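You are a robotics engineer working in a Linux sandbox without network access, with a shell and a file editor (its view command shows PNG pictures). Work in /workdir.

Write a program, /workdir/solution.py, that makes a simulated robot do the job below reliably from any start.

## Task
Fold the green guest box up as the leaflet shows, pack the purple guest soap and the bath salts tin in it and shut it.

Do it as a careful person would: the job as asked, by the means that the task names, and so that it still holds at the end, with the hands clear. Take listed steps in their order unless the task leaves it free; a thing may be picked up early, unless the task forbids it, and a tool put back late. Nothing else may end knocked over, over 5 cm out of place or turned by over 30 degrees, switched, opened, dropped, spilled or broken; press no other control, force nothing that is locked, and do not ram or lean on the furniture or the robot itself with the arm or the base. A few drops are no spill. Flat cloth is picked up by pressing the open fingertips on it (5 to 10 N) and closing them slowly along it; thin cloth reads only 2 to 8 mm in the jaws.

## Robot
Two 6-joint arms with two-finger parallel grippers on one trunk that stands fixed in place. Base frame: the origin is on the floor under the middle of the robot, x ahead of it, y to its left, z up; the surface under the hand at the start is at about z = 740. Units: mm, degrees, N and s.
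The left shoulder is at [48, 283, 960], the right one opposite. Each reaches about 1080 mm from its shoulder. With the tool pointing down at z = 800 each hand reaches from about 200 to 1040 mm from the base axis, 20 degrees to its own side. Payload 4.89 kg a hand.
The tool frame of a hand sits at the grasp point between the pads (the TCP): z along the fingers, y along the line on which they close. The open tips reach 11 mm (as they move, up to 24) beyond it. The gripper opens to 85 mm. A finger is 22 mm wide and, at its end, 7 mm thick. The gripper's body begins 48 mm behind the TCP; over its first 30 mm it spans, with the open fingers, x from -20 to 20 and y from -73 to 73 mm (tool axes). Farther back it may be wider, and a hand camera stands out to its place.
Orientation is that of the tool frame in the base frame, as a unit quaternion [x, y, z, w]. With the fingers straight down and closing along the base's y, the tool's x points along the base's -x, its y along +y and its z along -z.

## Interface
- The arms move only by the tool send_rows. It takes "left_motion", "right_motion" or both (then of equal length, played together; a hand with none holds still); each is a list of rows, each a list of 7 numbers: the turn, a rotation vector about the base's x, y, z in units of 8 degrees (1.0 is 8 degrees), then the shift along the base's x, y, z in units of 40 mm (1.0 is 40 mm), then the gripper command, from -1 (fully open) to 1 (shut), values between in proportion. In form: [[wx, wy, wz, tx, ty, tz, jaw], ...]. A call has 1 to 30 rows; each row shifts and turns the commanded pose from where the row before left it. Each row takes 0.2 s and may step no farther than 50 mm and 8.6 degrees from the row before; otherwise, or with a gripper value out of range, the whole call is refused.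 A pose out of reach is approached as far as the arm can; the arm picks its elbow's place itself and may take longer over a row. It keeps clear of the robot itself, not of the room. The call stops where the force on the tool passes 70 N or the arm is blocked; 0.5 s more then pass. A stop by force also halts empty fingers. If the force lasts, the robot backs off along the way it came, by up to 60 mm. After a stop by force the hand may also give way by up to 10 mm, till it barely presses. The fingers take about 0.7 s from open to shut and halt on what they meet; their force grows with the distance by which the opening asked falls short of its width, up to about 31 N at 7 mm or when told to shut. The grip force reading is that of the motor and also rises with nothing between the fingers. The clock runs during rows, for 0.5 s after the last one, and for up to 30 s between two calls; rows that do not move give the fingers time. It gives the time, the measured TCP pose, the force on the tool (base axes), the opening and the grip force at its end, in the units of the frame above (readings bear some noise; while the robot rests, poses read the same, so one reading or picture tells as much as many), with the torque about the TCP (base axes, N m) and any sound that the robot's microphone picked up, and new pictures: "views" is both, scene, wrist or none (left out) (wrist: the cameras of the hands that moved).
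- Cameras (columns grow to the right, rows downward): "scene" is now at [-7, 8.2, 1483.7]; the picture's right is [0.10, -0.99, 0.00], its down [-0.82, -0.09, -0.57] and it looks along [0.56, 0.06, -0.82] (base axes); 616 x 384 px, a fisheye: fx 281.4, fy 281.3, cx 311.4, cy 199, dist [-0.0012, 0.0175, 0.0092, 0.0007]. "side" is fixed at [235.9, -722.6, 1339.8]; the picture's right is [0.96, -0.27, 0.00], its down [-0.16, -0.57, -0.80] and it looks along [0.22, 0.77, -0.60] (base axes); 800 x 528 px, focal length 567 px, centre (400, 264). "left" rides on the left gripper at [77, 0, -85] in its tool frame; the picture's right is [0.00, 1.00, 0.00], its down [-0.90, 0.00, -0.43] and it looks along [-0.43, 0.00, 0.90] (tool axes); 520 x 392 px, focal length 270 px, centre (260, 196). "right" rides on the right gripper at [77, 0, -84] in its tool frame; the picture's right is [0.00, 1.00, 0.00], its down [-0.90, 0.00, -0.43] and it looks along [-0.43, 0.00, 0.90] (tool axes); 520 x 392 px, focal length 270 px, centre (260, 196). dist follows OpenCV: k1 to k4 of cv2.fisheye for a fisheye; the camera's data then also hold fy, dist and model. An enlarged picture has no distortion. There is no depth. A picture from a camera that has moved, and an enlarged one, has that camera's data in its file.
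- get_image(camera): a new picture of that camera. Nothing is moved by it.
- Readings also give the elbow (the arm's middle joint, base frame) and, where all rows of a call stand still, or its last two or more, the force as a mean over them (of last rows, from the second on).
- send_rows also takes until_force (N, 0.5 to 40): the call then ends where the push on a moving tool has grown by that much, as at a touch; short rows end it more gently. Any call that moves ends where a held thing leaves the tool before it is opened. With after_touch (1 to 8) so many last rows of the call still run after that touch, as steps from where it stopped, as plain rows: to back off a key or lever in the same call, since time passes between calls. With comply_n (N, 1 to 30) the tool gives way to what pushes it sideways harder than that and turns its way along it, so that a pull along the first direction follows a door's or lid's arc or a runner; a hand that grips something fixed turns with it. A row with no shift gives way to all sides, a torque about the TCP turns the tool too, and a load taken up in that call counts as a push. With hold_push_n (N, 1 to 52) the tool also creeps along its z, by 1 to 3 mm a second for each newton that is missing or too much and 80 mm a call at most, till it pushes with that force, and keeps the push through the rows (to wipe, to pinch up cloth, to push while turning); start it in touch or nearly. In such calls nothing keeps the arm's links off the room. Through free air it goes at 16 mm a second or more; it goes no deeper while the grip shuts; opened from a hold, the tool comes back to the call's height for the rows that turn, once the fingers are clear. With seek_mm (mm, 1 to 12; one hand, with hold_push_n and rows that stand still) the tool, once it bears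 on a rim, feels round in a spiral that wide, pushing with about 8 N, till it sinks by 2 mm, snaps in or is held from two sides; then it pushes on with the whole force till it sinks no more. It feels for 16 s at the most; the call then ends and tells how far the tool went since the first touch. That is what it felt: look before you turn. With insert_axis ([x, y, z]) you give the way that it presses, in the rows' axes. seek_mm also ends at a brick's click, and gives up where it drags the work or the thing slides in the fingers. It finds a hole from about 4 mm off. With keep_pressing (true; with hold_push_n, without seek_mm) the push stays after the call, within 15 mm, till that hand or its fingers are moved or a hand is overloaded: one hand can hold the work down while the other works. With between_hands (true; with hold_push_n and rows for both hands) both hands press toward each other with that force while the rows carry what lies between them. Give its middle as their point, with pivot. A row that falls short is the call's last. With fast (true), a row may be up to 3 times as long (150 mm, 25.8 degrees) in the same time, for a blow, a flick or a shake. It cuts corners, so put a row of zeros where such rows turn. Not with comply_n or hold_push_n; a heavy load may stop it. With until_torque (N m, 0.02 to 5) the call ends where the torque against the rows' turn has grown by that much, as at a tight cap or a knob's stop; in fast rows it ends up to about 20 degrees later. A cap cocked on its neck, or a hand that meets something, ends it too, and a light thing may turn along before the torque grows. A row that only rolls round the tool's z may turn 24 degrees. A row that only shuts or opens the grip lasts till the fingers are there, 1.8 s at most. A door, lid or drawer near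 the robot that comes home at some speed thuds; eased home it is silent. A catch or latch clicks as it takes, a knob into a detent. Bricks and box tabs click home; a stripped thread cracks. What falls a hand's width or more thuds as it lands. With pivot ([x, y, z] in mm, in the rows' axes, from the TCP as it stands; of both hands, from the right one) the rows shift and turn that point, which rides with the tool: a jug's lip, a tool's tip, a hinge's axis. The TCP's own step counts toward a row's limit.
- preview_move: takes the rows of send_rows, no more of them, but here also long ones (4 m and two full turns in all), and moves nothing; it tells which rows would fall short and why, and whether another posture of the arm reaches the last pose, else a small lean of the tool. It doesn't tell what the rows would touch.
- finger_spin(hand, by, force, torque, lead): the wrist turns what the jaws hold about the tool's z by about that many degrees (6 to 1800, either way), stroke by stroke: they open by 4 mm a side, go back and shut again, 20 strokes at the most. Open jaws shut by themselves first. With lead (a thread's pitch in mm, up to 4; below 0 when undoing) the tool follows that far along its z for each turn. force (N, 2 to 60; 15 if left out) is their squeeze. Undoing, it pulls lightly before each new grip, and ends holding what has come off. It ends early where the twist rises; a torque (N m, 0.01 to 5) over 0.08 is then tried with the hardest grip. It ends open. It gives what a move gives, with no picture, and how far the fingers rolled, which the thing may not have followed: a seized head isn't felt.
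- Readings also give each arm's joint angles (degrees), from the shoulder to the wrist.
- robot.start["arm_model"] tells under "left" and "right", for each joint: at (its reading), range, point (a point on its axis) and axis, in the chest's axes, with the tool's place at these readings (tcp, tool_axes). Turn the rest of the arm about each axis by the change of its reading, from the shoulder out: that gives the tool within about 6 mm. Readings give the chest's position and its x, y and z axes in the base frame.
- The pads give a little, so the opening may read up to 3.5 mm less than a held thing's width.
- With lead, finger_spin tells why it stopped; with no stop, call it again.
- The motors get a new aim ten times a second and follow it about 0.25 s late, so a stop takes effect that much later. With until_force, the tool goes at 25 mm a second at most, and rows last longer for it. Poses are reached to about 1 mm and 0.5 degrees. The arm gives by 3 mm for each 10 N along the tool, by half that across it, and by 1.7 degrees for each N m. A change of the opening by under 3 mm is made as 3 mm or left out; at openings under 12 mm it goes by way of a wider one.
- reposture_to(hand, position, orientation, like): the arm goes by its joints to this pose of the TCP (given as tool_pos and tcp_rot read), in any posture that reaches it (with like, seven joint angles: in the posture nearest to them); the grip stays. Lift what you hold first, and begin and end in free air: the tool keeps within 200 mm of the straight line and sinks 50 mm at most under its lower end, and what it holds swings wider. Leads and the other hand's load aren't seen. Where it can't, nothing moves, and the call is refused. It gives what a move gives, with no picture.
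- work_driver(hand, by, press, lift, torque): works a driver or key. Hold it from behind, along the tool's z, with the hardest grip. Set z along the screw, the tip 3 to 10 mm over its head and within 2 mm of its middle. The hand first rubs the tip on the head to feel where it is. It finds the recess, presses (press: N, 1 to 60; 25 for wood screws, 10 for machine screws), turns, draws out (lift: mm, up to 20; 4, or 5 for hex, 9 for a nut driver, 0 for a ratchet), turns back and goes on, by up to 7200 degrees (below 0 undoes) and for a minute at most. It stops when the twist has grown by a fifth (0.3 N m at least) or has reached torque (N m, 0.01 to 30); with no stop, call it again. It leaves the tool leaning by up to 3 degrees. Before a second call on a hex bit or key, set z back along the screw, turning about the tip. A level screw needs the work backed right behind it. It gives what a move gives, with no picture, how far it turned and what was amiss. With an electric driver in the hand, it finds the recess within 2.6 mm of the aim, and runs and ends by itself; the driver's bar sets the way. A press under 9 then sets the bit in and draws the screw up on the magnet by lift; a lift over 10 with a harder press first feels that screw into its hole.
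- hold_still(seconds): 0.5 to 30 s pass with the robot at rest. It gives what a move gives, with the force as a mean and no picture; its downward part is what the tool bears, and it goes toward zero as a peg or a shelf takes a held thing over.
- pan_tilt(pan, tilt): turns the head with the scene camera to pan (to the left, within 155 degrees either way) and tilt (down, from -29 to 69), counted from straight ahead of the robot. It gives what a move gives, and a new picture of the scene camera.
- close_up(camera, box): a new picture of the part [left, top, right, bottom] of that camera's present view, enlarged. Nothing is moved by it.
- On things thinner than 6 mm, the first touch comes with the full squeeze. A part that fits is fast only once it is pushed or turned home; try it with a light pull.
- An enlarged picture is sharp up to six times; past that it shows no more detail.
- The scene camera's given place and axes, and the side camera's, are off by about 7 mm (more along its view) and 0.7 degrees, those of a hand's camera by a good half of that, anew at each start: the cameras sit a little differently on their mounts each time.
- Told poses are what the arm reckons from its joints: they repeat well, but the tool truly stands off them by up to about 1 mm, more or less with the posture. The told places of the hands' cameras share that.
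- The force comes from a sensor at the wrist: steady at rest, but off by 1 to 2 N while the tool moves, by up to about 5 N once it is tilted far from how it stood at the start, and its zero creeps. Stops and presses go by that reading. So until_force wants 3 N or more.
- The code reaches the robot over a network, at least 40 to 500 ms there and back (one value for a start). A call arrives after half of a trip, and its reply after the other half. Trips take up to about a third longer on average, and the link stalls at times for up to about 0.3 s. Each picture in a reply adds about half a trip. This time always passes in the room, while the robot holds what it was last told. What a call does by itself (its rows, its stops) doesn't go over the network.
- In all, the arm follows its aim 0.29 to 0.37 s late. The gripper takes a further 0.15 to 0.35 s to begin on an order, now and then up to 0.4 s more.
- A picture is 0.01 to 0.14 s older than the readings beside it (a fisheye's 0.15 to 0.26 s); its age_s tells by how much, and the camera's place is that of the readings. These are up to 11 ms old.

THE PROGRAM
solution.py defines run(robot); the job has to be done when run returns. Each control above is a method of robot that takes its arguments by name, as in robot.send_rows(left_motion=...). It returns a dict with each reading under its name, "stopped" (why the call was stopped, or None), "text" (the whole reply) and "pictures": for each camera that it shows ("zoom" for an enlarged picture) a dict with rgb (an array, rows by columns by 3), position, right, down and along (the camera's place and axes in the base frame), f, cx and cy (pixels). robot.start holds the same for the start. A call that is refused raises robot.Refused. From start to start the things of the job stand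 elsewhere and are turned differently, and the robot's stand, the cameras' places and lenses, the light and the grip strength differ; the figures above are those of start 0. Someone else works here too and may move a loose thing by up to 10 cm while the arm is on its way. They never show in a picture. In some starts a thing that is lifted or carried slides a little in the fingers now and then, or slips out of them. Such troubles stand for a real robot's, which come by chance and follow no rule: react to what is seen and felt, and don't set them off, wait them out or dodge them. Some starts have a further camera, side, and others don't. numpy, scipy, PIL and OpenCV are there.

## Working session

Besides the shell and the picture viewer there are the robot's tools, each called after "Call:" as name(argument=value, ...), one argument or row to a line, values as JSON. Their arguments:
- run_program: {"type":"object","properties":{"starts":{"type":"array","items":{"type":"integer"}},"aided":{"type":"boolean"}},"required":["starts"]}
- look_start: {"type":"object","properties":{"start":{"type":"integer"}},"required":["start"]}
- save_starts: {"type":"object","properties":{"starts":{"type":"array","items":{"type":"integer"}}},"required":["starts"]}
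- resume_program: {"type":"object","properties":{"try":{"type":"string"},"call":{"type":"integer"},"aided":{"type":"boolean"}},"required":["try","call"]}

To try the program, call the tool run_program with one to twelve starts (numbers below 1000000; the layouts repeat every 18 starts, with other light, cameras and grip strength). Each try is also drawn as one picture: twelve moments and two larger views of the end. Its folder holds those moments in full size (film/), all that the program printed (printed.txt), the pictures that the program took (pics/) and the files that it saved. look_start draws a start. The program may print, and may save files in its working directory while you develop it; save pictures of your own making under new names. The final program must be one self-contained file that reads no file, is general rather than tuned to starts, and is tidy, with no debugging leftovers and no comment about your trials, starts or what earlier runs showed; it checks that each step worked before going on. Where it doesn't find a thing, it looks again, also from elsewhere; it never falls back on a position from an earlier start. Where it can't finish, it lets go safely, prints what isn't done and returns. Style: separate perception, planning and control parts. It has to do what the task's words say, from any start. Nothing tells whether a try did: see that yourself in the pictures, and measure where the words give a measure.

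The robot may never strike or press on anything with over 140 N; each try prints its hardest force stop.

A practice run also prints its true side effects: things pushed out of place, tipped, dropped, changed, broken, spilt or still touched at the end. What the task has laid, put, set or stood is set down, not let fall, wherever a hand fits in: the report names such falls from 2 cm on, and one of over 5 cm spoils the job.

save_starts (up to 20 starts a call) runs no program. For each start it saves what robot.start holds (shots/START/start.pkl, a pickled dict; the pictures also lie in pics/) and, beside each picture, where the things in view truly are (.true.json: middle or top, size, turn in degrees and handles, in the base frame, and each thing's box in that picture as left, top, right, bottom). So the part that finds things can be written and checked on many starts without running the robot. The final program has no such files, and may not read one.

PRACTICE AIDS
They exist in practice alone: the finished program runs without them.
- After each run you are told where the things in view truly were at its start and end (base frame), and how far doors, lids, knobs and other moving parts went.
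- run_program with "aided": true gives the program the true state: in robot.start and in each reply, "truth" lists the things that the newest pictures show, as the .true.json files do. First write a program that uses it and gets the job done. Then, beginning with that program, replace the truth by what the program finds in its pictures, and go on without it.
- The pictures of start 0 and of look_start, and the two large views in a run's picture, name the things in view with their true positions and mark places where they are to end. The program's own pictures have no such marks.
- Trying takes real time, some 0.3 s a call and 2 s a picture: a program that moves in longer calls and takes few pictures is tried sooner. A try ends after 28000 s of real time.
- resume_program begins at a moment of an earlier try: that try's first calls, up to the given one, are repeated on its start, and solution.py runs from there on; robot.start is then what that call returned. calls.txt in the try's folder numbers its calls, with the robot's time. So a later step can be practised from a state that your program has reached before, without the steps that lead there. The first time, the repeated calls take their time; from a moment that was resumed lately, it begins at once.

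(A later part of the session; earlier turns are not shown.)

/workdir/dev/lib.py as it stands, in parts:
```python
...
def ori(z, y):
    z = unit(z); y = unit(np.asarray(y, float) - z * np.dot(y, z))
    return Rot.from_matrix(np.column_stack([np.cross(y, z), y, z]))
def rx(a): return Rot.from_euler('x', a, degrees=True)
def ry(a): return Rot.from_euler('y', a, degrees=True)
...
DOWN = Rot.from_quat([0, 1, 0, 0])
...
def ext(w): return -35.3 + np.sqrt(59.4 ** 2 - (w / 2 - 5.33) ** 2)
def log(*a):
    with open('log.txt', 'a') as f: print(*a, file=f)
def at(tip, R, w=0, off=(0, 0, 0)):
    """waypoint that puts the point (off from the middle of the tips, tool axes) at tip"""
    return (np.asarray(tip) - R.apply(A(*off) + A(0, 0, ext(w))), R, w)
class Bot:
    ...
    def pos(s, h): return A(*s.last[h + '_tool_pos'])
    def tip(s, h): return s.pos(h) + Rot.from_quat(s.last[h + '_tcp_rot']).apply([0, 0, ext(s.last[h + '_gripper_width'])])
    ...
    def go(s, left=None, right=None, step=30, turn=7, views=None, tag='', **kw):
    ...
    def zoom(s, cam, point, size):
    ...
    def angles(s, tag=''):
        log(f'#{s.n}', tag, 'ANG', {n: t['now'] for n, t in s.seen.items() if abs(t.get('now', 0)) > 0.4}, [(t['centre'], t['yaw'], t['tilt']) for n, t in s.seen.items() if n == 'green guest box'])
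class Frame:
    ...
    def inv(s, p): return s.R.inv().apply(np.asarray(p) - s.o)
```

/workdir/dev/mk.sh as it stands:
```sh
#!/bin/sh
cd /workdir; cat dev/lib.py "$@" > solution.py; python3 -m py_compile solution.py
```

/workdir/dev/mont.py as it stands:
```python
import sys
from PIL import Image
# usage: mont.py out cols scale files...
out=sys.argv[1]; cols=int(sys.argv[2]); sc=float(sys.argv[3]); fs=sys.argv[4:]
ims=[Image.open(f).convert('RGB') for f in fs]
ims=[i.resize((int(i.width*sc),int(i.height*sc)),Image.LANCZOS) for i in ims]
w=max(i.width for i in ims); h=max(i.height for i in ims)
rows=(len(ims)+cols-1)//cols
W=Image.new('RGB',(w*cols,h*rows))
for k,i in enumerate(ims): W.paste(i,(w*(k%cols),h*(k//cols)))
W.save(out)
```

Call:
run_program(
  starts=[0],
  aided=true,
)

```text
start 0: the program ran to its end; ended at 30 s after 25 calls; force stops 0; side effects: guest box is still touched; picture: runs/006_start0/film.png
truly, at the start (base frame, mm): green guest box middle [439.0, -79.0, 741.0], turned 179.0 degrees; purple guest soap middle [494.0, 216.0, 754.0], turned 87.0 degrees; green guest box inside top [439.0, -81.0, 742.0], turned 179.0 degrees; bath salts tin middle [398.0, 226.0, 754.0], turned 76.0 degrees; green guest box left back ear middle [545.0, -170.0, 741.0], turned to 0.0 degrees (shut 90.0, open 0.0); red soap tray middle [446.0, 221.0, 745.0], turned 84.0 degrees; guest box leaflet middle [719.0, -43.0, 873.0], turned -77.0 degrees; green guest box left side middle [547.0, -82.0, 741.0], turned to -0.0 degrees (shut 90.0, open 0.0); green guest box back wall middle [437.0, -169.0, 741.0], turned to -0.0 degrees (shut 90.0, open 0.0); green guest box left lid wing middle [533.0, -260.0, 741.0], turned to 0.0 degrees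 (shut 90.0, open 0.0); green guest box lid middle [435.0, -254.0, 741.0], turned to -0.0 degrees (shut 90.0, open 0.0); green guest box left front ear middle [549.0, 7.0, 741.0], turned to -0.0 degrees (shut 90.0, open 0.0); green guest box inner wall middle [443.0, 68.0, 741.0], turned to -0.0 degrees (shut 90.0, open 0.0); green guest box front wall middle [442.0, 10.0, 741.0], turned to -0.0 degrees (shut 90.0, open 0.0); green guest box lid flap middle [433.0, -335.0, 741.0], turned to -0.0 degrees (shut 90.0, open 0.0); green guest box right back ear middle [330.0, -165.0, 741.0], turned to 0.0 degrees (shut 90.0, open 0.0)
truly, at the end (base frame, mm): green guest box middle [440.0, -79.0, 741.0], turned 179.0 degrees; purple guest soap middle [494.0, 216.0, 754.0], turned 87.0 degrees; green guest box inside top [440.0, -81.0, 742.0], turned 179.0 degrees; bath salts tin middle [398.0, 226.0, 754.0], turned 76.0 degrees; green guest box front wall middle [442.0, 10.0, 741.0], turned to 0.0 degrees (shut 90.0, open 0.0); green guest box wall top middle [443.0, 39.0, 741.0], turned to -0.0 degrees (shut 90.0, open 0.0); green guest box left front ear middle [550.0, 7.0, 741.0], turned to 0.0 degrees (shut 90.0, open 0.0); green guest box right side middle [332.0, -77.0, 742.0], turned to 1.2 degrees (shut 90.0, open 0.0); green guest box inner wall middle [444.0, 68.0, 741.0], turned to -0.0 degrees (shut 90.0, open 0.0); green guest box left side middle [548.0, -82.0, 741.0], turned to 0.0 degrees (shut 90.0, open 0.0); green guest box right back ear middle [330.0, -165.0, 742.0], turned to 0.0 degrees (shut 90.0, open 0.0); green guest box right front ear middle [334.0, 12.0, 742.0], turned to 0.0 degrees (shut 90.0, open 0.0); green guest box back wall middle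 [438.0, -169.0, 741.0], turned to -0.0 degrees (shut 90.0, open 0.0); green guest box left back ear middle [545.0, -170.0, 741.0], turned to 0.0 degrees (shut 90.0, open 0.0); green guest box right lid wing middle [338.0, -255.0, 741.0], turned to 0.0 degrees (shut 90.0, open 0.0); green guest box lid middle [436.0, -254.0, 741.0], turned to 0.0 degrees (shut 90.0, open 0.0)
truly, parts that move: green guest box left back ear turns from 90 (shut) to 0 (open) degrees: 0 at the start, 0 to 0 on the way, 0 at the end; green guest box left side turns from 90 (shut) to 0 (open) degrees: -0 at the start, -0 to -0 on the way, 0 at the end; green guest box back wall turns from 90 (shut) to 0 (open) degrees: -0 at the start, -0 to -0 on the way, -0 at the end; green guest box left lid wing turns from 90 (shut) to 0 (open) degrees: 0 at the start, 0 to 0 on the way, 0 at the end; green guest box lid turns from 90 (shut) to 0 (open) degrees: -0 at the start, -0 to -0 on the way, 0 at the end; green guest box left front ear turns from 90 (shut) to 0 (open) degrees: -0 at the start, -0 to -0 on the way, 0 at the end; green guest box inner wall turns from 90 (shut) to 0 (open) degrees: -0 at the start, -0 to -0 on the way, -0 at the end; green guest box front wall turns from 90 (shut) to 0 (open) degrees: -0 at the start, -0 to -0 on the way, 0 at the end
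```

```bash
cd /workdir; R=$(ls -d runs/* | tail -1); cat $R/log.txt; python3 dev/mont.py dev/a.png 4 0.5 $R/pics/*zoom.png
```

```text
#1  t=3.3 | L [ 29.4  43.8 200. ] e[-0.7 -1.2  0. ] 0.3d F[-0.   0.5  1.1] w0.0 | R [-150.5    0.8  200.6] e[-0.6  0.8  0.6] 0.3d F[ 0.2 -0.6 -0.4] w0.0 
#2  t=5.5 | L [30.  44.7 11.1] e[-0.  -0.3 -0.9] 0.2d F[-0.   0.7  0.7] w0.0 | R [-145.6    1.1    8.6] e[0.3 1.1 0.6] 0.2d F[ 0.2  0.  -0.2] w0.0 
#3 L touch t=7.4 | L [30.  44.8  4.1] e[-0.  -0.2  9.1] 0.2d F[0.9 0.4 2.3] w0.0 stopped in row 7 (left hand): the force on the tool changed by as much
#4 L press t=8.9 | L [30.3 44.6  2.6] e[0.2 0.  8.3] 0.6d F[-4.2  2.4 23.1] w0.0 
#5 R touch t=10.9 | R [-146.4    1.2    0.1] e[-0.5  1.2  5.1] 0.2d F[0.2 0.4 0.1] w0.0 stopped in row 7 (right hand): the force on the tool changed by as muc
#6 R push -144 t=12.2 | R [-143.2   -0.7   -0.2] e[ 0.8 -0.7 -0.5] 0.2d F[-0.6  0.1 -0.8] w0.0 
#7 R push -143 t=13.5 | R [-142.1   -0.5    0.1] e[ 0.9 -0.5 -0.2] 0.2d F[-0.5  0.1 -0.2] w0.0 
#8 R push -142 t=14.8 | R [-141.1   -0.4    0.3] e[ 0.9 -0.4 -0. ] 0.2d F[-0.6  0.1  0.1] w0.0 
#9 R push -141 t=16.0 | R [-140.3   -0.1    0.1] e[ 0.7 -0.2 -0.2] 0.2d F[-0.2  0.4 -0.6] w0.0 
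#10 R push -140 t=17.3 | R [-139.8   -0.1    0. ] e[ 0.2 -0.1 -0.3] 0.1d F[-2.2 -0.5 -0.5] w0.0 
#11  ANG {} [([440.0, -79.0, 741.0], 179.0, 0)]
#12 th2 t=18.8 | R [-139.8   -0.3    2. ] e[ 0.1 -0.4 -0.1] 0.2d F[-0.2 -0.  -0.7] w0.0 
#13  ANG {'right side': 1.2} [([440.0, -79.0, 741.0], 179.0, 0)]
#14 th5 t=20.3 | R [-139.8   -0.1    4. ] e[-0.  -0.2 -0.8] 0.2d F[ 0.  -0.3 -1.1] w0.0 
#15  ANG {'right side': 1.2} [([440.0, -79.0, 741.0], 179.0, 0)]
#16 th10 t=21.9 | R [-138.9    0.1    8.7] e[ 0.3  0.1 -0.6] 0.2d F[ 0.2  0.  -0.5] w0.0 
#17  ANG {'right side': 1.2} [([440.0, -79.0, 741.0], 179.0, 0)]
#18 th20 t=24.0 | R [-136.5    0.3   17.7] e[ 0.3  0.2 -0.4] 0.2d F[ 0.2  0.  -1.1] w0.0 
#19  ANG {'right side': 1.2} [([440.0, -79.0, 741.0], 179.0, 0)]
#20 th30 t=26.1 | R [-132.7   -0.1   26. ] e[ 0.3 -0.1 -0.3] 0.2d F[-0.5  0.4 -0.2] w0.0 
#21  ANG {'right side': 1.2} [([440.0, -79.0, 741.0], 179.0, 0)]
#22 th45 t=28.3 | R [-124.1   -0.2   37. ] e[ 0.6 -0.2 -0.1] 0.2d F[-0.1  0.4 -0.8] w0.0 
#23  ANG {'right side': 1.2} [([440.0, -79.0, 741.0], 179.0, 0)]
#24  t=29.6 | R [-159.2   -0.2   50. ] e[ 0.8 -0.2  0. ] 0.2d F[ 0.1  0.  -0.3] w0.0 
#25  ANG {'right side': 1.2} [([440.0, -79.0, 741.0], 179.0, 0)]
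```

View /workdir/dev/a.png

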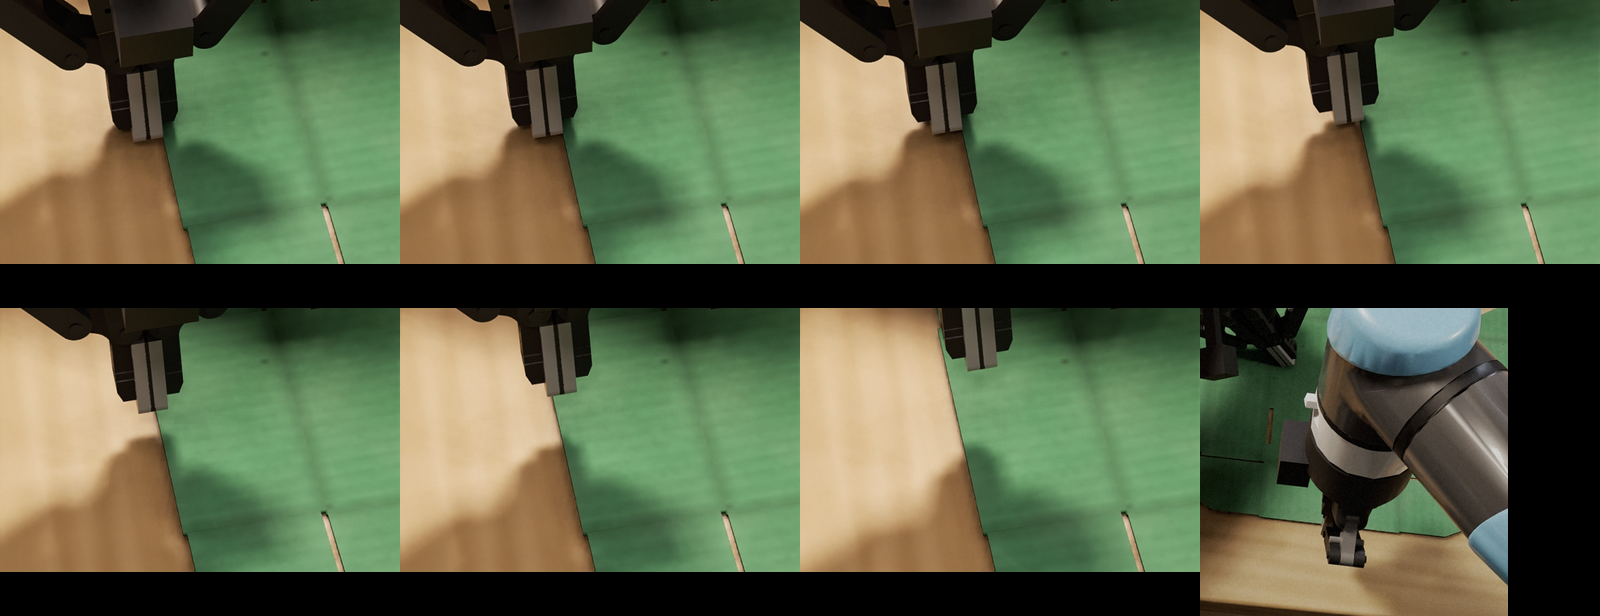

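```bash
cd /workdir; cat > dev/e2.py <<'E'
def run(robot):
    b=Bot(robot); B=b.B=Frame(439.3,-79.24,-1.35)
    RL=B.R*rx(-30)*DOWN
    RR=B.R*ori([0,0,-1],[-1,0,0])
    b.go(left=[at(B(30,45,200),RL)],right=[at(B(-150,0,200),RR)])
    b.go(left=[at(B(30,45,12),RL)],right=[at(B(-146,0,8),RR)])
    b.go(left=[at(B(30,45,-6),RL)]+[(None,)]*2,step=5,tag='L press')
    b.go(right=[at(B(-146,0,-5),RR)],until_force=3,step=2,tag='R touch')
    z0=B.inv(b.tip('right'))[2]+0.1
    u0=-140.5
    def arc(th,ex):
        t=np.radians(th); r=54.4-ex
        return at(B(u0+54.4-r*np.cos(t),0,z0+r*np.sin(t)),RR)
    b.go(right=[arc(0,-1),arc(0,1),arc(0,2),arc(3,2.5),arc(8,3),arc(15,3.5),arc(22,4),arc(30,4.5)],tag='lift')
    b.zoom('side',B(-110,0,10),200); b.angles()
    b.go(right=[arc(30,-15)],tag='off')
    b.zoom('side',B(-110,0,10),200); b.angles()
    for u in (-125,-110,-95):
        b.go(right=[at(B(-165,0,30),RR),at(B(-165,0,3),RR),at(B(-142,0,3),RR),at(B(u,0,25),RR)]+[(None,)]*2,step=10,tag=f'push {u}')
        b.zoom('side',B(-110,0,10),200); b.angles()
        b.go(right=[at(B(-165,0,25),RR)],tag='off')
        b.zoom('side',B(-110,0,10),200); b.angles()
E
dev/mk.sh dev/e2.py; cat > dev/show.sh <<'E'
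#!/bin/sh
# show.sh cols scale : last run's log + montage of zooms
cd /workdir; R=$(ls -d runs/* | tail -1); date; echo $R; cat $R/log.txt; tail -n 6 $R/printed.txt
python3 dev/mont.py dev/a.png ${1:-4} ${2:-0.5} $R/pics/*zoom.png
E
chmod +x dev/show.sh
```

```text
(no output)
```

Call:
run_program(
  starts=[0],
  aided=true,
)

```text
start 0: the program ran to its end; ended at 28 s after 20 calls; force stops 0; side effects: guest box is still touched; picture: runs/007_start0/film.png
truly, at the start (base frame, mm): green guest box middle [439.0, -79.0, 741.0], turned 179.0 degrees; purple guest soap middle [494.0, 216.0, 754.0], turned 87.0 degrees; green guest box inside top [439.0, -81.0, 742.0], turned 179.0 degrees; bath salts tin middle [398.0, 226.0, 754.0], turned 76.0 degrees; green guest box left back ear middle [545.0, -170.0, 741.0], turned to 0.0 degrees (shut 90.0, open 0.0); red soap tray middle [446.0, 221.0, 745.0], turned 84.0 degrees; guest box leaflet middle [719.0, -43.0, 873.0], turned -77.0 degrees; green guest box left side middle [547.0, -82.0, 741.0], turned to -0.0 degrees (shut 90.0, open 0.0); green guest box back wall middle [437.0, -169.0, 741.0], turned to -0.0 degrees (shut 90.0, open 0.0); green guest box left lid wing middle [533.0, -260.0, 741.0], turned to 0.0 degrees (shut 90.0, open 0.0); green guest box lid middle [435.0, -254.0, 741.0], turned to -0.0 degrees (shut 90.0, open 0.0); green guest box left front ear middle [549.0, 7.0, 741.0], turned to -0.0 degrees (shut 90.0, open 0.0); green guest box inner wall middle [443.0, 68.0, 741.0], turned to -0.0 degrees (shut 90.0, open 0.0); green guest box front wall middle [442.0, 10.0, 741.0], turned to -0.0 degrees (shut 90.0, open 0.0); green guest box lid flap middle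 [433.0, -335.0, 741.0], turned to -0.0 degrees (shut 90.0, open 0.0); green guest box right back ear middle [330.0, -165.0, 741.0], turned to 0.0 degrees (shut 90.0, open 0.0)
truly, at the end (base frame, mm): green guest box middle [441.0, -79.0, 741.0], turned 179.0 degrees; purple guest soap middle [494.0, 216.0, 754.0], turned 87.0 degrees; green guest box inside top [441.0, -81.0, 742.0], turned 179.0 degrees; bath salts tin middle [398.0, 226.0, 754.0], turned 76.0 degrees; green guest box front wall middle [443.0, 10.0, 741.0], turned to 0.0 degrees (shut 90.0, open 0.0); green guest box wall top middle [444.0, 39.0, 741.0], turned to -0.0 degrees (shut 90.0, open 0.0); green guest box right side middle [333.0, -77.0, 741.0], turned to 0.0 degrees (shut 90.0, open 0.0); green guest box left front ear middle [551.0, 7.0, 741.0], turned to 0.0 degrees (shut 90.0, open 0.0); green guest box inner wall middle [445.0, 68.0, 741.0], turned to -0.0 degrees (shut 90.0, open 0.0); green guest box left side middle [549.0, -82.0, 741.0], turned to 0.0 degrees (shut 90.0, open 0.0); green guest box right back ear middle [332.0, -166.0, 741.0], turned to 0.0 degrees (shut 90.0, open 0.0); green guest box right front ear middle [336.0, 12.0, 741.0], turned to 0.0 degrees (shut 90.0, open 0.0); green guest box back wall middle [439.0, -169.0, 741.0], turned to -0.0 degrees (shut 90.0, open 0.0); green guest box left back ear middle [547.0, -170.0, 741.0], turned to 0.0 degrees (shut 90.0, open 0.0); green guest box right lid wing middle [340.0, -255.0, 741.0], turned to 0.0 degrees (shut 90.0, open 0.0); green guest box lid middle [437.0, -254.0, 741.0], turned to 0.0 degrees (shut 90.0, open 0.0)
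truly, parts that move: green guest box left back ear turns from 90 (shut) to 0 (open) degrees: 0 at the start, 0 to 0 on the way, 0 at the end; green guest box left side turns from 90 (shut) to 0 (open) degrees: -0 at the start, -0 to -0 on the way, 0 at the end; green guest box back wall turns from 90 (shut) to 0 (open) degrees: -0 at the start, -0 to -0 on the way, -0 at the end; green guest box left lid wing turns from 90 (shut) to 0 (open) degrees: 0 at the start, 0 to 0 on the way, 0 at the end; green guest box lid turns from 90 (shut) to 0 (open) degrees: -0 at the start, -0 to -0 on the way, 0 at the end; green guest box left front ear turns from 90 (shut) to 0 (open) degrees: -0 at the start, -0 to -0 on the way, 0 at the end; green guest box inner wall turns from 90 (shut) to 0 (open) degrees: -0 at the start, -0 to -0 on the way, -0 at the end; green guest box front wall turns from 90 (shut) to 0 (open) degrees: -0 at the start, -0 to -0 on the way, 0 at the end
```

```bash
/workdir/dev/show.sh
```

```text
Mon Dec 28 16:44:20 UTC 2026
runs/007_start0
#1  t=3.3 | L [ 29.9  44.1 199.6] e[-0.2 -0.9 -0.4] 0.2d F[0.1 0.5 1.1] w0.0 | R [-150.1    0.7  200.2] e[-0.1  0.7  0.2] 0.2d F[ 1.1 -0.8 -0.4] w0.0 
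#2  t=5.4 | L [30.  44.2 11. ] e[-0.  -0.8 -1. ] 0.1d F[0.3 0.9 0.8] w0.0 | R [-146.     0.6    8.5] e[0.  0.6 0.5] 0.1d F[0.2 0.3 0.3] w0.0 
#3 L press t=7.3 | L [30.3 44.3  2.6] e[ 0.2 -0.5  8.4] 0.6d F[-5.   2.  24.9] w0.0 
#4 R touch t=9.3 | R [-146.2    1.1    0. ] e[-0.2  1.1  5. ] 0.1d F[ 0.3 -0.1  0.2] w0.0 stopped in row 7 (right hand): the force on the tool changed by as muc
#5 lift t=11.6 | R [-128.8   -0.2   25. ] e[ 0.5 -0.2 -0. ] 0.2d F[-0.3 -0.  -0.5] w0.0 
#6  ANG {} [([442.0, -79.0, 741.0], 179.0, 0)]
#7 off t=12.6 | R [-145.8   -0.3   34.3] e[ 0.4 -0.3 -0.5] 0.2d F[ 0.5  0.3 -1. ] w0.0 
#8  ANG {} [([441.0, -79.0, 741.0], 179.0, 0)]
#9 push -125 t=16.1 | R [-124.1   -0.2   24.6] e[ 0.9 -0.2 -0.4] 0.2d F[-0.4  0.4 -0.3] w0.0 
#10  ANG {} [([441.0, -79.0, 741.0], 179.0, 0)]
#11 off t=17.4 | R [-164.1   -0.1   24.4] e[ 0.9 -0.1 -0.6] 0.2d F[ 0.3  0.8 -0.8] w0.0 
#12  ANG {} [([441.0, -79.0, 741.0], 179.0, 0)]
#13 push -110 t=20.8 | R [-109.    -0.5   24.9] e[ 1.  -0.5 -0.1] 0.2d F[ 0.2  0.2 -0.5] w0.0 
#14  ANG {} [([441.0, -79.0, 741.0], 179.0, 0)]
#15 off t=22.1 | R [-164.2   -0.9   24.7] e[ 0.8 -0.9 -0.3] 0.2d F[ 0.2 -0.3 -0.3] w0.0 
#16  ANG {} [([441.0, -79.0, 741.0], 179.0, 0)]
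#17 push -95 t=26.0 | R [-94.   -0.8  25. ] e[ 0.9 -0.8  0. ] 0.2d F[-0.8  0.5 -0.3] w0.0 
#18  ANG {} [([441.0, -79.0, 741.0], 179.0, 0)]
#19 off t=27.4 | R [-164.1   -0.9   25.2] e[ 0.9 -0.9  0.2] 0.2d F[ 0.1  0.2 -0.6] w0.0 
#20  ANG {} [([441.0, -79.0, 741.0], 179.0, 0)]
```

View /workdir/dev/a.png

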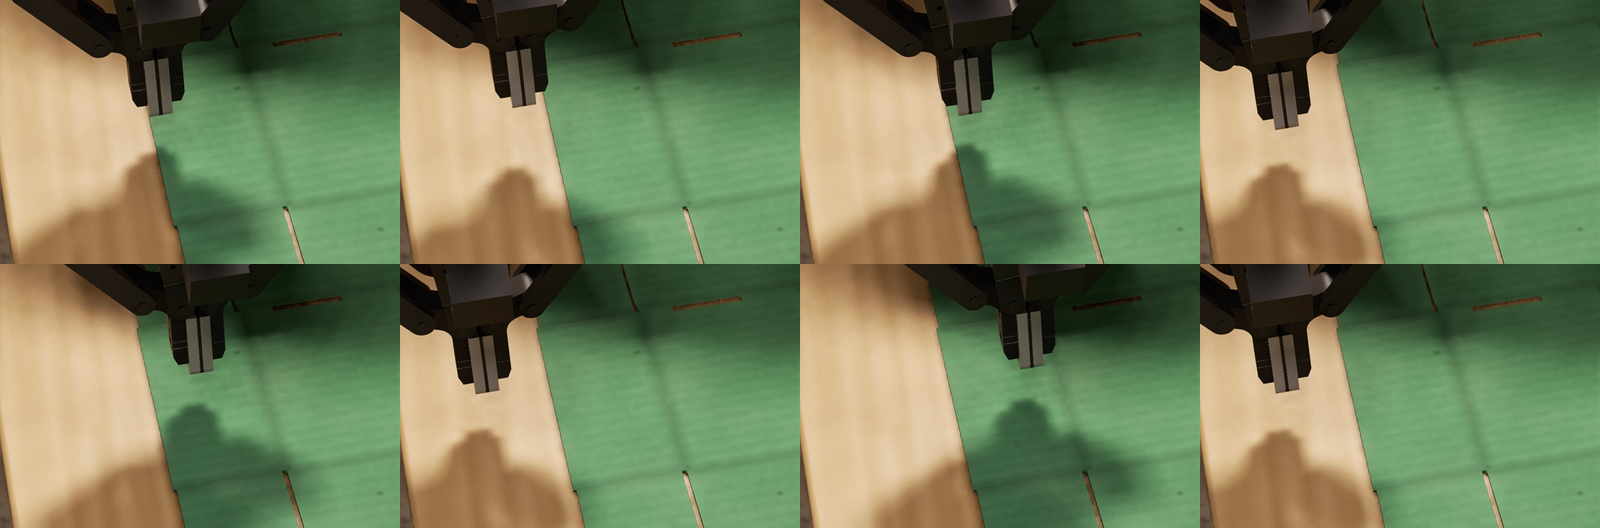

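```bash
cd /workdir; python3 - <<'E'
import json
P=json.load(open('dev/poses.json'))
s=open('dev/lib.py').read()
s+="POSES = "+json.dumps([[round(v,2) for v in p] for p in P])+"""
def layout(robot):
    c = [t['centre'] for t in robot.start['truth'] if t['name'] == 'green guest box'][0]
    i = int(np.argmin([np.hypot(p[0] - c[0], p[1] - c[1]) for p in POSES]))
    return i, Frame(*POSES[i])
"""
open('dev/lib.py','w').write(s)
E
cat > dev/e3.py <<'E'
def run(robot):
    b=Bot(robot); i,B=layout(robot); b.B=B
    phi,slow={0:(0,1),1:(15,1),7:(-4,1),14:(15,0),15:(30,0)}[i]
    log('variant',phi,slow)
    RL=B.R*rx(-30)*DOWN
    RR=B.R*ry(phi)*ori([0,0,-1],[-1,0,0])
    off=(0,-5.2,0)
    b.go(left=[at(B(40,45,200),RL)],right=[at(B(-145,-30,200),RR,0,off)],step=45,turn=8.5)
    b.go(left=[at(B(40,45,10),RL)],right=[at(B(-140,-30,6),RR,0,off)],step=45)
    b.go(left=[at(B(40,45,2),RL),at(B(37.5,45,-7),RL)],step=5,tag='L press')
    b.go(right=[at(B(-140,-30,-5),RR,0,off)],until_force=3,step=2,tag='R touch')
    z0=B.inv(b.pos('right')+b.R['right'].apply([0,-5.2,ext(0)]))[2]
    log('z0',z0)
    u0=-135.4
    def arc(th,ex):
        t=np.radians(th); r=54.4-ex
        return at(B(u0+54.4-r*np.cos(t),-30,z0+r*np.sin(t)),RR,0,off)
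    if slow:
        b.go(right=[arc(0,-1),arc(0,1),arc(0,2.5)],tag='push')
        for th,ex in ((0.7,3),(1.5,3.3),(2.5,3.6),(4,4),(7,4.5),(12,5),(20,5.5)):
            b.go(right=[arc(th,ex)],tag=f'{th}'); b.zoom('side',B(-125,-30,5),90); b.angles()
    else:
        b.go(right=[arc(0,-1),arc(0,1),arc(0,2.5),arc(1,3),arc(3,3.5),arc(6,4),arc(10,4.5),arc(15,5),arc(20,5.5)],tag='lift')
        b.zoom('side',B(-125,-30,5),90); b.angles()
E
dev/mk.sh dev/e3.py; cat > dev/show.sh <<'E'
#!/bin/sh
# show.sh nruns cols scale : last runs' logs + montage of zooms
cd /workdir; RS=$(ls -d runs/* | tail -${1:-1}); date; P=""
for R in $RS; do echo $R; cut -c1-${W:-220} $R/log.txt | tail -n +${FROM:-1}; tail -n 6 $R/printed.txt; P="$P $(ls $R/pics/*zoom.png 2>/dev/null)"; done
python3 dev/mont.py dev/a.png ${2:-4} ${3:-0.5} $P
E
python3 -c "import mujoco" ; python3 -c "import numba"; which gcc cc g++
```

```text
Traceback (most recent call last):
  File "<string>", line 1, in <module>
    import numba
ModuleNotFoundError: No module named 'numba'
which: no gcc in (/usr/local/sbin:/usr/local/bin:/usr/sbin:/usr/bin:/sbin:/bin)
which: no cc in (/usr/local/sbin:/usr/local/bin:/usr/sbin:/usr/bin:/sbin:/bin)
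which: no g++ in (/usr/local/sbin:/usr/local/bin:/usr/sbin:/usr/bin:/sbin:/bin)
```

Call:
run_program(
  starts=[0,1,7,14,15],
  aided=true,
)

```text
start 0: the program ran to its end; ended at 17 s after 19 calls; force stops 0; side effects: guest box is still touched; picture: runs/008_start0/film.png
truly, at the start (base frame, mm): green guest box middle [439.0, -79.0, 741.0], turned 179.0 degrees; purple guest soap middle [494.0, 216.0, 754.0], turned 87.0 degrees; green guest box inside top [439.0, -81.0, 742.0], turned 179.0 degrees; bath salts tin middle [398.0, 226.0, 754.0], turned 76.0 degrees; green guest box left back ear middle [545.0, -170.0, 741.0], turned to 0.0 degrees (shut 90.0, open 0.0); red soap tray middle [446.0, 221.0, 745.0], turned 84.0 degrees; guest box leaflet middle [719.0, -43.0, 873.0], turned -77.0 degrees; green guest box left side middle [547.0, -82.0, 741.0], turned to -0.0 degrees (shut 90.0, open 0.0); green guest box back wall middle [437.0, -169.0, 741.0], turned to -0.0 degrees (shut 90.0, open 0.0); green guest box left lid wing middle [533.0, -260.0, 741.0], turned to 0.0 degrees (shut 90.0, open 0.0); green guest box lid middle [435.0, -254.0, 741.0], turned to -0.0 degrees (shut 90.0, open 0.0); green guest box left front ear middle [549.0, 7.0, 741.0], turned to -0.0 degrees (shut 90.0, open 0.0); green guest box inner wall middle [443.0, 68.0, 741.0], turned to -0.0 degrees (shut 90.0, open 0.0); green guest box front wall middle [442.0, 10.0, 741.0], turned to -0.0 degrees (shut 90.0, open 0.0); green guest box lid flap middle [433.0, -335.0, 741.0], turned to -0.0 degrees (shut 90.0, open 0.0); green guest box right back ear middle [330.0, -165.0, 741.0], turned to 0.0 degrees (shut 90.0, open 0.0)
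truly, at the end (base frame, mm): green guest box middle [444.0, -79.0, 741.0], turned 180.0 degrees; purple guest soap middle [494.0, 216.0, 754.0], turned 87.0 degrees; green guest box inside top [444.0, -81.0, 742.0], turned 180.0 degrees; bath salts tin middle [398.0, 226.0, 754.0], turned 76.0 degrees; green guest box front wall middle [444.0, 10.0, 741.0], turned to 0.0 degrees (shut 90.0, open 0.0); green guest box right side middle [335.0, -79.0, 741.0], turned to 0.0 degrees (shut 90.0, open 0.0); green guest box wall top middle [444.0, 39.0, 741.0], turned to -0.0 degrees (shut 90.0, open 0.0); green guest box right back ear middle [335.0, -167.0, 741.0], turned to -0.0 degrees (shut 90.0, open 0.0); green guest box left front ear middle [552.0, 9.0, 741.0], turned to 0.0 degrees (shut 90.0, open 0.0); green guest box left side middle [552.0, -80.0, 741.0], turned to 0.0 degrees (shut 90.0, open 0.0); green guest box inner wall middle [445.0, 68.0, 741.0], turned to -0.0 degrees (shut 90.0, open 0.0); green guest box right front ear middle [336.0, 10.0, 741.0], turned to 0.0 degrees (shut 90.0, open 0.0); green guest box back wall middle [443.0, -169.0, 741.0], turned to 0.0 degrees (shut 90.0, open 0.0); green guest box right lid wing middle [344.0, -257.0, 741.0], turned to 0.0 degrees (shut 90.0, open 0.0); green guest box left back ear middle [551.0, -169.0, 741.0], turned to 0.0 degrees (shut 90.0, open 0.0); green guest box lid middle [442.0, -254.0, 741.0], turned to -0.0 degrees (shut 90.0, open 0.0)
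truly, parts that move: green guest box left back ear turns from 90 (shut) to 0 (open) degrees: 0 at the start, 0 to 0 on the way, 0 at the end; green guest box left side turns from 90 (shut) to 0 (open) degrees: -0 at the start, -0 to -0 on the way, 0 at the end; green guest box back wall turns from 90 (shut) to 0 (open) degrees: -0 at the start, -0 to -0 on the way, 0 at the end; green guest box left lid wing turns from 90 (shut) to 0 (open) degrees: 0 at the start, 0 to 0 on the way, 0 at the end; green guest box lid turns from 90 (shut) to 0 (open) degrees: -0 at the start, -0 to -0 on the way, -0 at the end; green guest box left front ear turns from 90 (shut) to 0 (open) degrees: -0 at the start, -0 to -0 on the way, 0 at the end; green guest box inner wall turns from 90 (shut) to 0 (open) degrees: -0 at the start, -0 to -0 on the way, -0 at the end; green guest box front wall turns from 90 (shut) to 0 (open) degrees: -0 at the start, -0 to -0 on the way, 0 at the end

start 1: the program ran to its end; ended at 20 s after 19 calls; force stops 0; side effects: guest box is still touched; picture: runs/008_start1/film.png
truly, at the start (base frame, mm): green guest box middle [392.0, -130.0, 741.0], turned -177.0 degrees; purple guest soap middle [333.0, 145.0, 754.0], turned 6.0 degrees; green guest box inside top [392.0, -131.0, 742.0], turned -177.0 degrees; bath salts tin middle [328.0, 241.0, 754.0], turned -5.0 degrees; guest box leaflet middle [656.0, -219.0, 873.0], turned -89.0 degrees; green guest box left back ear middle [504.0, -212.0, 741.0], turned to 0.0 degrees (shut 90.0, open 0.0); green guest box left side middle [500.0, -124.0, 741.0], turned to -0.0 degrees (shut 90.0, open 0.0); green guest box left lid wing middle [499.0, -302.0, 741.0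], turned to 0.0 degrees (shut 90.0, open 0.0); green guest box back wall middle [396.0, -219.0, 741.0], turned to -0.0 degrees (shut 90.0, open 0.0); green guest box left front ear middle [495.0, -35.0, 741.0], turned to -0.0 degrees (shut 90.0, open 0.0); green guest box lid middle [401.0, -304.0, 741.0], turned to -0.0 degrees (shut 90.0, open 0.0); green guest box front wall middle [387.0, -40.0, 741.0], turned to -0.0 degrees (shut 90.0, open 0.0); green guest box wall top middle [385.0, -11.0, 741.0], turned to -0.0 degrees (shut 90.0, open 0.0); green guest box lid flap middle [405.0, -385.0, 741.0], turned to -0.0 degrees (shut 90.0, open 0.0); green guest box right back ear middle [289.0, -224.0, 741.0], turned to 0.0 degrees (shut 90.0, open 0.0); green guest box right side middle [284.0, -135.0, 741.0], turned to -0.0 degrees (shut 90.0, open 0.0)
truly, at the end (base frame, mm): green guest box middle [397.0, -129.0, 741.0], turned -176.0 degrees; purple guest soap middle [333.0, 145.0, 754.0], turned 6.0 degrees; green guest box inside top [397.0, -130.0, 742.0], turned -176.0 degrees; bath salts tin middle [328.0, 241.0, 754.0], turned -5.0 degrees; green guest box right side middle [289.0, -136.0, 741.0], turned to -0.0 degrees (shut 90.0, open 0.0); green guest box front wall middle [391.0, -40.0, 741.0], turned to 0.0 degrees (shut 90.0, open 0.0); green guest box right back ear middle [295.0, -224.0, 741.0], turned to 0.0 degrees (shut 90.0, open 0.0); green guest box wall top middle [389.0, -11.0, 741.0], turned to -0.0 degrees (shut 90.0, open 0.0); green guest box left front ear middle [498.0, -33.0, 741.0], turned to 0.0 degrees (shut 90.0, open 0.0); green guest box left side middle [505.0, -122.0, 741.0], turned to 0.0 degrees (shut 90.0, open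 0.0); green guest box inner wall middle [387.0, 18.0, 741.0], turned to -0.0 degrees (shut 90.0, open 0.0); green guest box right front ear middle [283.0, -47.0, 741.0], turned to 0.0 degrees (shut 90.0, open 0.0); green guest box back wall middle [403.0, -218.0, 741.0], turned to 0.0 degrees (shut 90.0, open 0.0); green guest box right lid wing middle [311.0, -313.0, 741.0], turned to 0.0 degrees (shut 90.0, open 0.0); green guest box left back ear middle [510.0, -210.0, 741.0], turned to 0.0 degrees (shut 90.0, open 0.0); green guest box lid middle [408.0, -303.0, 741.0], turned to -0.0 degrees (shut 90.0, open 0.0)
truly, parts that move: green guest box left back ear turns from 90 (shut) to 0 (open) degrees: 0 at the start, 0 to 0 on the way, 0 at the end; green guest box left side turns from 90 (shut) to 0 (open) degrees: -0 at the start, -0 to -0 on the way, 0 at the end; green guest box left lid wing turns from 90 (shut) to 0 (open) degrees: 0 at the start, 0 to 0 on the way, 0 at the end; green guest box back wall turns from 90 (shut) to 0 (open) degrees: -0 at the start, -0 to -0 on the way, 0 at the end; green guest box left front ear turns from 90 (shut) to 0 (open) degrees: -0 at the start, -0 to -0 on the way, 0 at the end; green guest box lid turns from 90 (shut) to 0 (open) degrees: -0 at the start, -0 to -0 on the way, -0 at the end; green guest box front wall turns from 90 (shut) to 0 (open) degrees: -0 at the start, -0 to -0 on the way, 0 at the end; green guest box wall top turns from 90 (shut) to 0 (open) degrees: -0 at the start, -0 to -0 on the way, -0 at the end

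start 7: the program ran to its end; ended at 17 s after 19 calls; force stops 0; side effects: guest box is still touched; picture: runs/008_start7/film.png
truly, at the start (base frame, mm): green guest box middle [440.0, -99.0, 741.0], turned -179.0 degrees; purple guest soap middle [511.0, 188.0, 754.0], turned 90.0 degrees; green guest box inside top [440.0, -100.0, 742.0], turned -179.0 degrees; bath salts tin middle [415.0, 193.0, 754.0], turned 79.0 degrees; guest box leaflet middle [785.0, -119.0, 873.0], turned -82.0 degrees; green guest box left back ear middle [550.0, -185.0, 741.0], turned to 0.0 degrees (shut 90.0, open 0.0); green guest box left lid wing middle [541.0, -274.0, 741.0], turned to 0.0 degrees (shut 90.0, open 0.0); green guest box left side middle [548.0, -96.0, 741.0], turned to -0.0 degrees (shut 90.0, open 0.0); red soap tray middle [463.0, 190.0, 745.0], turned 87.0 degrees; green guest box lid middle [444.0, -273.0, 741.0], turned to -0.0 degrees (shut 90.0, open 0.0); green guest box back wall middle [442.0, -188.0, 741.0], turned to -0.0 degrees (shut 90.0, open 0.0); green guest box left front ear middle [546.0, -7.0, 741.0], turned to -0.0 degrees (shut 90.0, open 0.0); green guest box lid flap middle [445.0, -355.0, 741.0], turned to -0.0 degrees (shut 90.0, open 0.0); green guest box inner wall middle [437.0, 49.0, 741.0], turned to -0.0 degrees (shut 90.0, open 0.0); green guest box front wall middle [438.0, -9.0, 741.0], turned to -0.0 degrees (shut 90.0, open 0.0); green guest box wall top middle [437.0, 20.0, 741.0], turned to -0.0 degrees (shut 90.0, open 0.0)
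truly, at the end (base frame, mm): green guest box middle [443.0, -98.0, 741.0], turned -178.0 degrees; purple guest soap middle [511.0, 188.0, 754.0], turned 90.0 degrees; green guest box inside top [443.0, -100.0, 742.0], turned -178.0 degrees; bath salts tin middle [415.0, 193.0, 754.0], turned 79.0 degrees; green guest box front wall middle [440.0, -9.0, 741.0], turned to 0.0 degrees (shut 90.0, open 0.0); green guest box right side middle [335.0, -102.0, 741.0], turned to 0.0 degrees (shut 90.0, open 0.0); green guest box wall top middle [439.0, 20.0, 741.0], turned to -0.0 degrees (shut 90.0, open 0.0); green guest box right back ear middle [338.0, -190.0, 741.0], turned to 0.0 degrees (shut 90.0, open 0.0); green guest box left front ear middle [548.0, -6.0, 741.0], turned to 0.0 degrees (shut 90.0, open 0.0); green guest box left side middle [551.0, -95.0, 741.0], turned to 0.0 degrees (shut 90.0, open 0.0); green guest box inner wall middle [438.0, 49.0, 741.0], turned to -0.0 degrees (shut 90.0, open 0.0); green guest box right front ear middle [332.0, -13.0, 741.0], turned to 0.0 degrees (shut 90.0, open 0.0); green guest box back wall middle [446.0, -188.0, 741.0], turned to 0.0 degrees (shut 90.0, open 0.0); green guest box right lid wing middle [351.0, -279.0, 741.0], turned to 0.0 degrees (shut 90.0, open 0.0); green guest box left back ear middle [553.0, -184.0, 741.0], turned to 0.0 degrees (shut 90.0, open 0.0); green guest box lid middle [448.0, -273.0, 741.0], turned to -0.0 degrees (shut 90.0, open 0.0)
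truly, parts that move: green guest box left back ear turns from 90 (shut) to 0 (open) degrees: 0 at the start, 0 to 0 on the way, 0 at the end; green guest box left lid wing turns from 90 (shut) to 0 (open) degrees: 0 at the start, 0 to 0 on the way, 0 at the end; green guest box left side turns from 90 (shut) to 0 (open) degrees: -0 at the start, -0 to -0 on the way, 0 at the end; green guest box lid turns from 90 (shut) to 0 (open) degrees: -0 at the start, -0 to -0 on the way, -0 at the end; green guest box back wall turns from 90 (shut) to 0 (open) degrees: -0 at the start, -0 to -0 on the way, 0 at the end; green guest box left front ear turns from 90 (shut) to 0 (open) degrees: -0 at the start, -0 to -0 on the way, 0 at the end; green guest box lid flap turns from 90 (shut) to 0 (open) degrees: -0 at the start, -0 to -0 on the way, -0 at the end; green guest box inner wall turns from 90 (shut) to 0 (open) degrees: -0 at the start, -0 to -0 on the way, -0 at the end

start 14: the program ran to its end; ended at 12 s after 6 calls; force stops 0; side effects: guest box is still touched; picture: runs/008_start14/film.png
truly, at the start (base frame, mm): green guest box middle [391.0, -32.0, 741.0], turned 179.0 degrees; purple guest soap middle [337.0, 328.0, 754.0], turned -126.0 degrees; green guest box inside top [391.0, -33.0, 742.0], turned 179.0 degrees; bath salts tin middle [412.0, 267.0, 754.0], turned -137.0 degrees; guest box leaflet middle [687.0, -75.0, 873.0], turned -81.0 degrees; green guest box left side middle [500.0, -34.0, 741.0], turned to -0.0 degrees (shut 90.0, open 0.0); green guest box left back ear middle [497.0, -123.0, 741.0], turned to 0.0 degrees (shut 90.0, open 0.0); green guest box left front ear middle [501.0, 55.0, 741.0],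 turned to -0.0 degrees (shut 90.0, open 0.0); green guest box left lid wing middle [485.0, -212.0, 741.0], turned to 0.0 degrees (shut 90.0, open 0.0); red soap tray middle [374.0, 298.0, 745.0], turned -129.0 degrees; green guest box back wall middle [389.0, -121.0, 741.0], turned to -0.0 degrees (shut 90.0, open 0.0); green guest box front wall middle [394.0, 57.0, 741.0], turned to -0.0 degrees (shut 90.0, open 0.0); green guest box wall top middle [394.0, 87.0, 741.0], turned to -0.0 degrees (shut 90.0, open 0.0); green guest box lid middle [388.0, -207.0, 741.0], turned to -0.0 degrees (shut 90.0, open 0.0); green guest box inner wall middle [395.0, 116.0, 741.0], turned to -0.0 degrees (shut 90.0, open 0.0); green guest box right side middle [283.0, -29.0, 741.0], turned to -0.0 degrees (shut 90.0, open 0.0)
truly, at the end (base frame, mm): green guest box middle [395.0, -32.0, 741.0], turned 179.0 degrees; purple guest soap middle [337.0, 328.0, 754.0], turned -126.0 degrees; green guest box inside top [395.0, -33.0, 742.0], turned 179.0 degrees; bath salts tin middle [412.0, 267.0, 754.0], turned -137.0 degrees; green guest box right side middle [286.0, -30.0, 741.0], turned to 0.1 degrees (shut 90.0, open 0.0); green guest box front wall middle [396.0, 58.0, 741.0], turned to 0.0 degrees (shut 90.0, open 0.0); green guest box right back ear middle [286.0, -119.0, 741.0], turned to 0.0 degrees (shut 90.0, open 0.0); green guest box wall top middle [396.0, 87.0, 741.0], turned to -0.0 degrees (shut 90.0, open 0.0); green guest box left front ear middle [504.0, 56.0, 741.0], turned to 0.0 degrees (shut 90.0, open 0.0); green guest box left side middle [503.0, -33.0, 741.0], turned to 0.0 degrees (shut 90.0, open 0.0); green guest box inner wall middle [397.0, 116.0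, 741.0], turned to -0.0 degrees (shut 90.0, open 0.0); green guest box right front ear middle [288.0, 59.0, 741.0], turned to 0.0 degrees (shut 90.0, open 0.0); green guest box back wall middle [393.0, -121.0, 741.0], turned to 0.0 degrees (shut 90.0, open 0.0); green guest box right lid wing middle [294.0, -208.0, 741.0], turned to 0.0 degrees (shut 90.0, open 0.0); green guest box left back ear middle [501.0, -122.0, 741.0], turned to 0.0 degrees (shut 90.0, open 0.0); green guest box lid middle [392.0, -206.0, 741.0], turned to -0.0 degrees (shut 90.0, open 0.0)
truly, parts that move: green guest box left side turns from 90 (shut) to 0 (open) degrees: -0 at the start, -0 to -0 on the way, 0 at the end; green guest box left back ear turns from 90 (shut) to 0 (open) degrees: 0 at the start, 0 to 0 on the way, 0 at the end; green guest box left front ear turns from 90 (shut) to 0 (open) degrees: -0 at the start, -0 to -0 on the way, 0 at the end; green guest box left lid wing turns from 90 (shut) to 0 (open) degrees: 0 at the start, 0 to 0 on the way, 0 at the end; green guest box back wall turns from 90 (shut) to 0 (open) degrees: -0 at the start, -0 to -0 on the way, 0 at the end; green guest box front wall turns from 90 (shut) to 0 (open) degrees: -0 at the start, -0 to -0 on the way, 0 at the end; green guest box wall top turns from 90 (shut) to 0 (open) degrees: -0 at the start, -0 to -0 on the way, -0 at the end; green guest box lid turns from 90 (shut) to 0 (open) degrees: -0 at the start, -0 to -0 on the way, -0 at the end

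start 15: the program ran to its end; ended at 13 s after 6 calls; force stops 0; side effects: guest box is still touched; picture: runs/008_start15/film.png
truly, at the start (base frame, mm): green guest box middle [400.0, -30.0, 741.0], turned -180.0 degrees; purple guest soap middle [318.0, 254.0, 754.0], turned -18.0 degrees; green guest box inside top [400.0, -31.0, 742.0], turned -180.0 degrees; bath salts tin middle [352.0, 343.0, 754.0], turned -29.0 degrees; guest box leaflet middle [688.0, -119.0, 873.0], turned -87.0 degrees; green guest box left side middle [508.0, -30.0, 741.0], turned to -0.0 degrees (shut 90.0, open 0.0); green guest box left front ear middle [508.0, 59.0, 741.0], turned to -0.0 degrees (shut 90.0, open 0.0); green guest box left back ear middle [508.0, -118.0, 741.0], turned to 0.0 degrees (shut 90.0, open 0.0); green guest box front wall middle [400.0, 59.0, 741.0], turned to -0.0 degrees (shut 90.0, open 0.0); green guest box back wall middle [400.0, -119.0, 741.0], turned to -0.0 degrees (shut 90.0, open 0.0); green guest box wall top middle [400.0, 89.0, 741.0], turned to -0.0 degrees (shut 90.0, open 0.0); green guest box left lid wing middle [498.0, -208.0, 741.0], turned to 0.0 degrees (shut 90.0, open 0.0); green guest box inner wall middle [400.0, 118.0, 741.0], turned to -0.0 degrees (shut 90.0, open 0.0); green guest box lid middle [400.0, -205.0, 741.0], turned to -0.0 degrees (shut 90.0, open 0.0); green guest box right side middle [292.0, -30.0, 741.0], turned to -0.0 degrees (shut 90.0, open 0.0); red soap tray middle [335.0, 298.0, 745.0], turned -21.0 degrees
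truly, at the end (base frame, mm): green guest box middle [405.0, -29.0, 741.0], turned -179.0 degrees; purple guest soap middle [318.0, 254.0, 754.0], turned -18.0 degrees; green guest box inside top [405.0, -31.0, 742.0], turned -179.0 degrees; bath salts tin middle [352.0, 343.0, 754.0], turned -29.0 degrees; green guest box right side middle [297.0, -30.0, 741.0], turned to 0.4 degrees (shut 90.0, open 0.0); green guest box front wall middle [404.0, 60.0, 741.0], turned to 0.0 degrees (shut 90.0, open 0.0); green guest box right back ear middle [298.0, -119.0, 741.0], turned to 0.0 degrees (shut 90.0, open 0.0); green guest box wall top middle [404.0, 89.0, 741.0], turned to -0.0 degrees (shut 90.0, open 0.0); green guest box left front ear middle [512.0, 61.0, 741.0], turned to 0.0 degrees (shut 90.0, open 0.0); green guest box left side middle [513.0, -28.0, 741.0], turned to 0.0 degrees (shut 90.0, open 0.0); green guest box inner wall middle [404.0, 118.0, 741.0], turned to -0.0 degrees (shut 90.0, open 0.0); green guest box right front ear middle [297.0, 59.0, 741.0], turned to 0.0 degrees (shut 90.0, open 0.0); green guest box back wall middle [406.0, -119.0, 741.0], turned to -0.0 degrees (shut 90.0, open 0.0); green guest box right lid wing middle [309.0, -208.0, 741.0], turned to 0.0 degrees (shut 90.0, open 0.0); green guest box left back ear middle [514.0, -117.0, 741.0], turned to 0.0 degrees (shut 90.0, open 0.0); green guest box lid middle [407.0, -204.0, 741.0], turned to -0.0 degrees (shut 90.0, open 0.0)
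truly, parts that move: green guest box left side turns from 90 (shut) to 0 (open) degrees: -0 at the start, -0 to -0 on the way, 0 at the end; green guest box left front ear turns from 90 (shut) to 0 (open) degrees: -0 at the start, -0 to -0 on the way, 0 at the end; green guest box left back ear turns from 90 (shut) to 0 (open) degrees: 0 at the start, 0 to 0 on the way, 0 at the end; green guest box front wall turns from 90 (shut) to 0 (open) degrees: -0 at the start, -0 to -0 on the way, 0 at the end; green guest box back wall turns from 90 (shut) to 0 (open) degrees: -0 at the start, -0 to -0 on the way, -0 at the end; green guest box wall top turns from 90 (shut) to 0 (open) degrees: -0 at the start, -0 to -0 on the way, -0 at the end; green guest box left lid wing turns from 90 (shut) to 0 (open) degrees: 0 at the start, 0 to 0 on the way, 0 at the end; green guest box inner wall turns from 90 (shut) to 0 (open) degrees: -0 at the start, -0 to -0 on the way, -0 at the end
```

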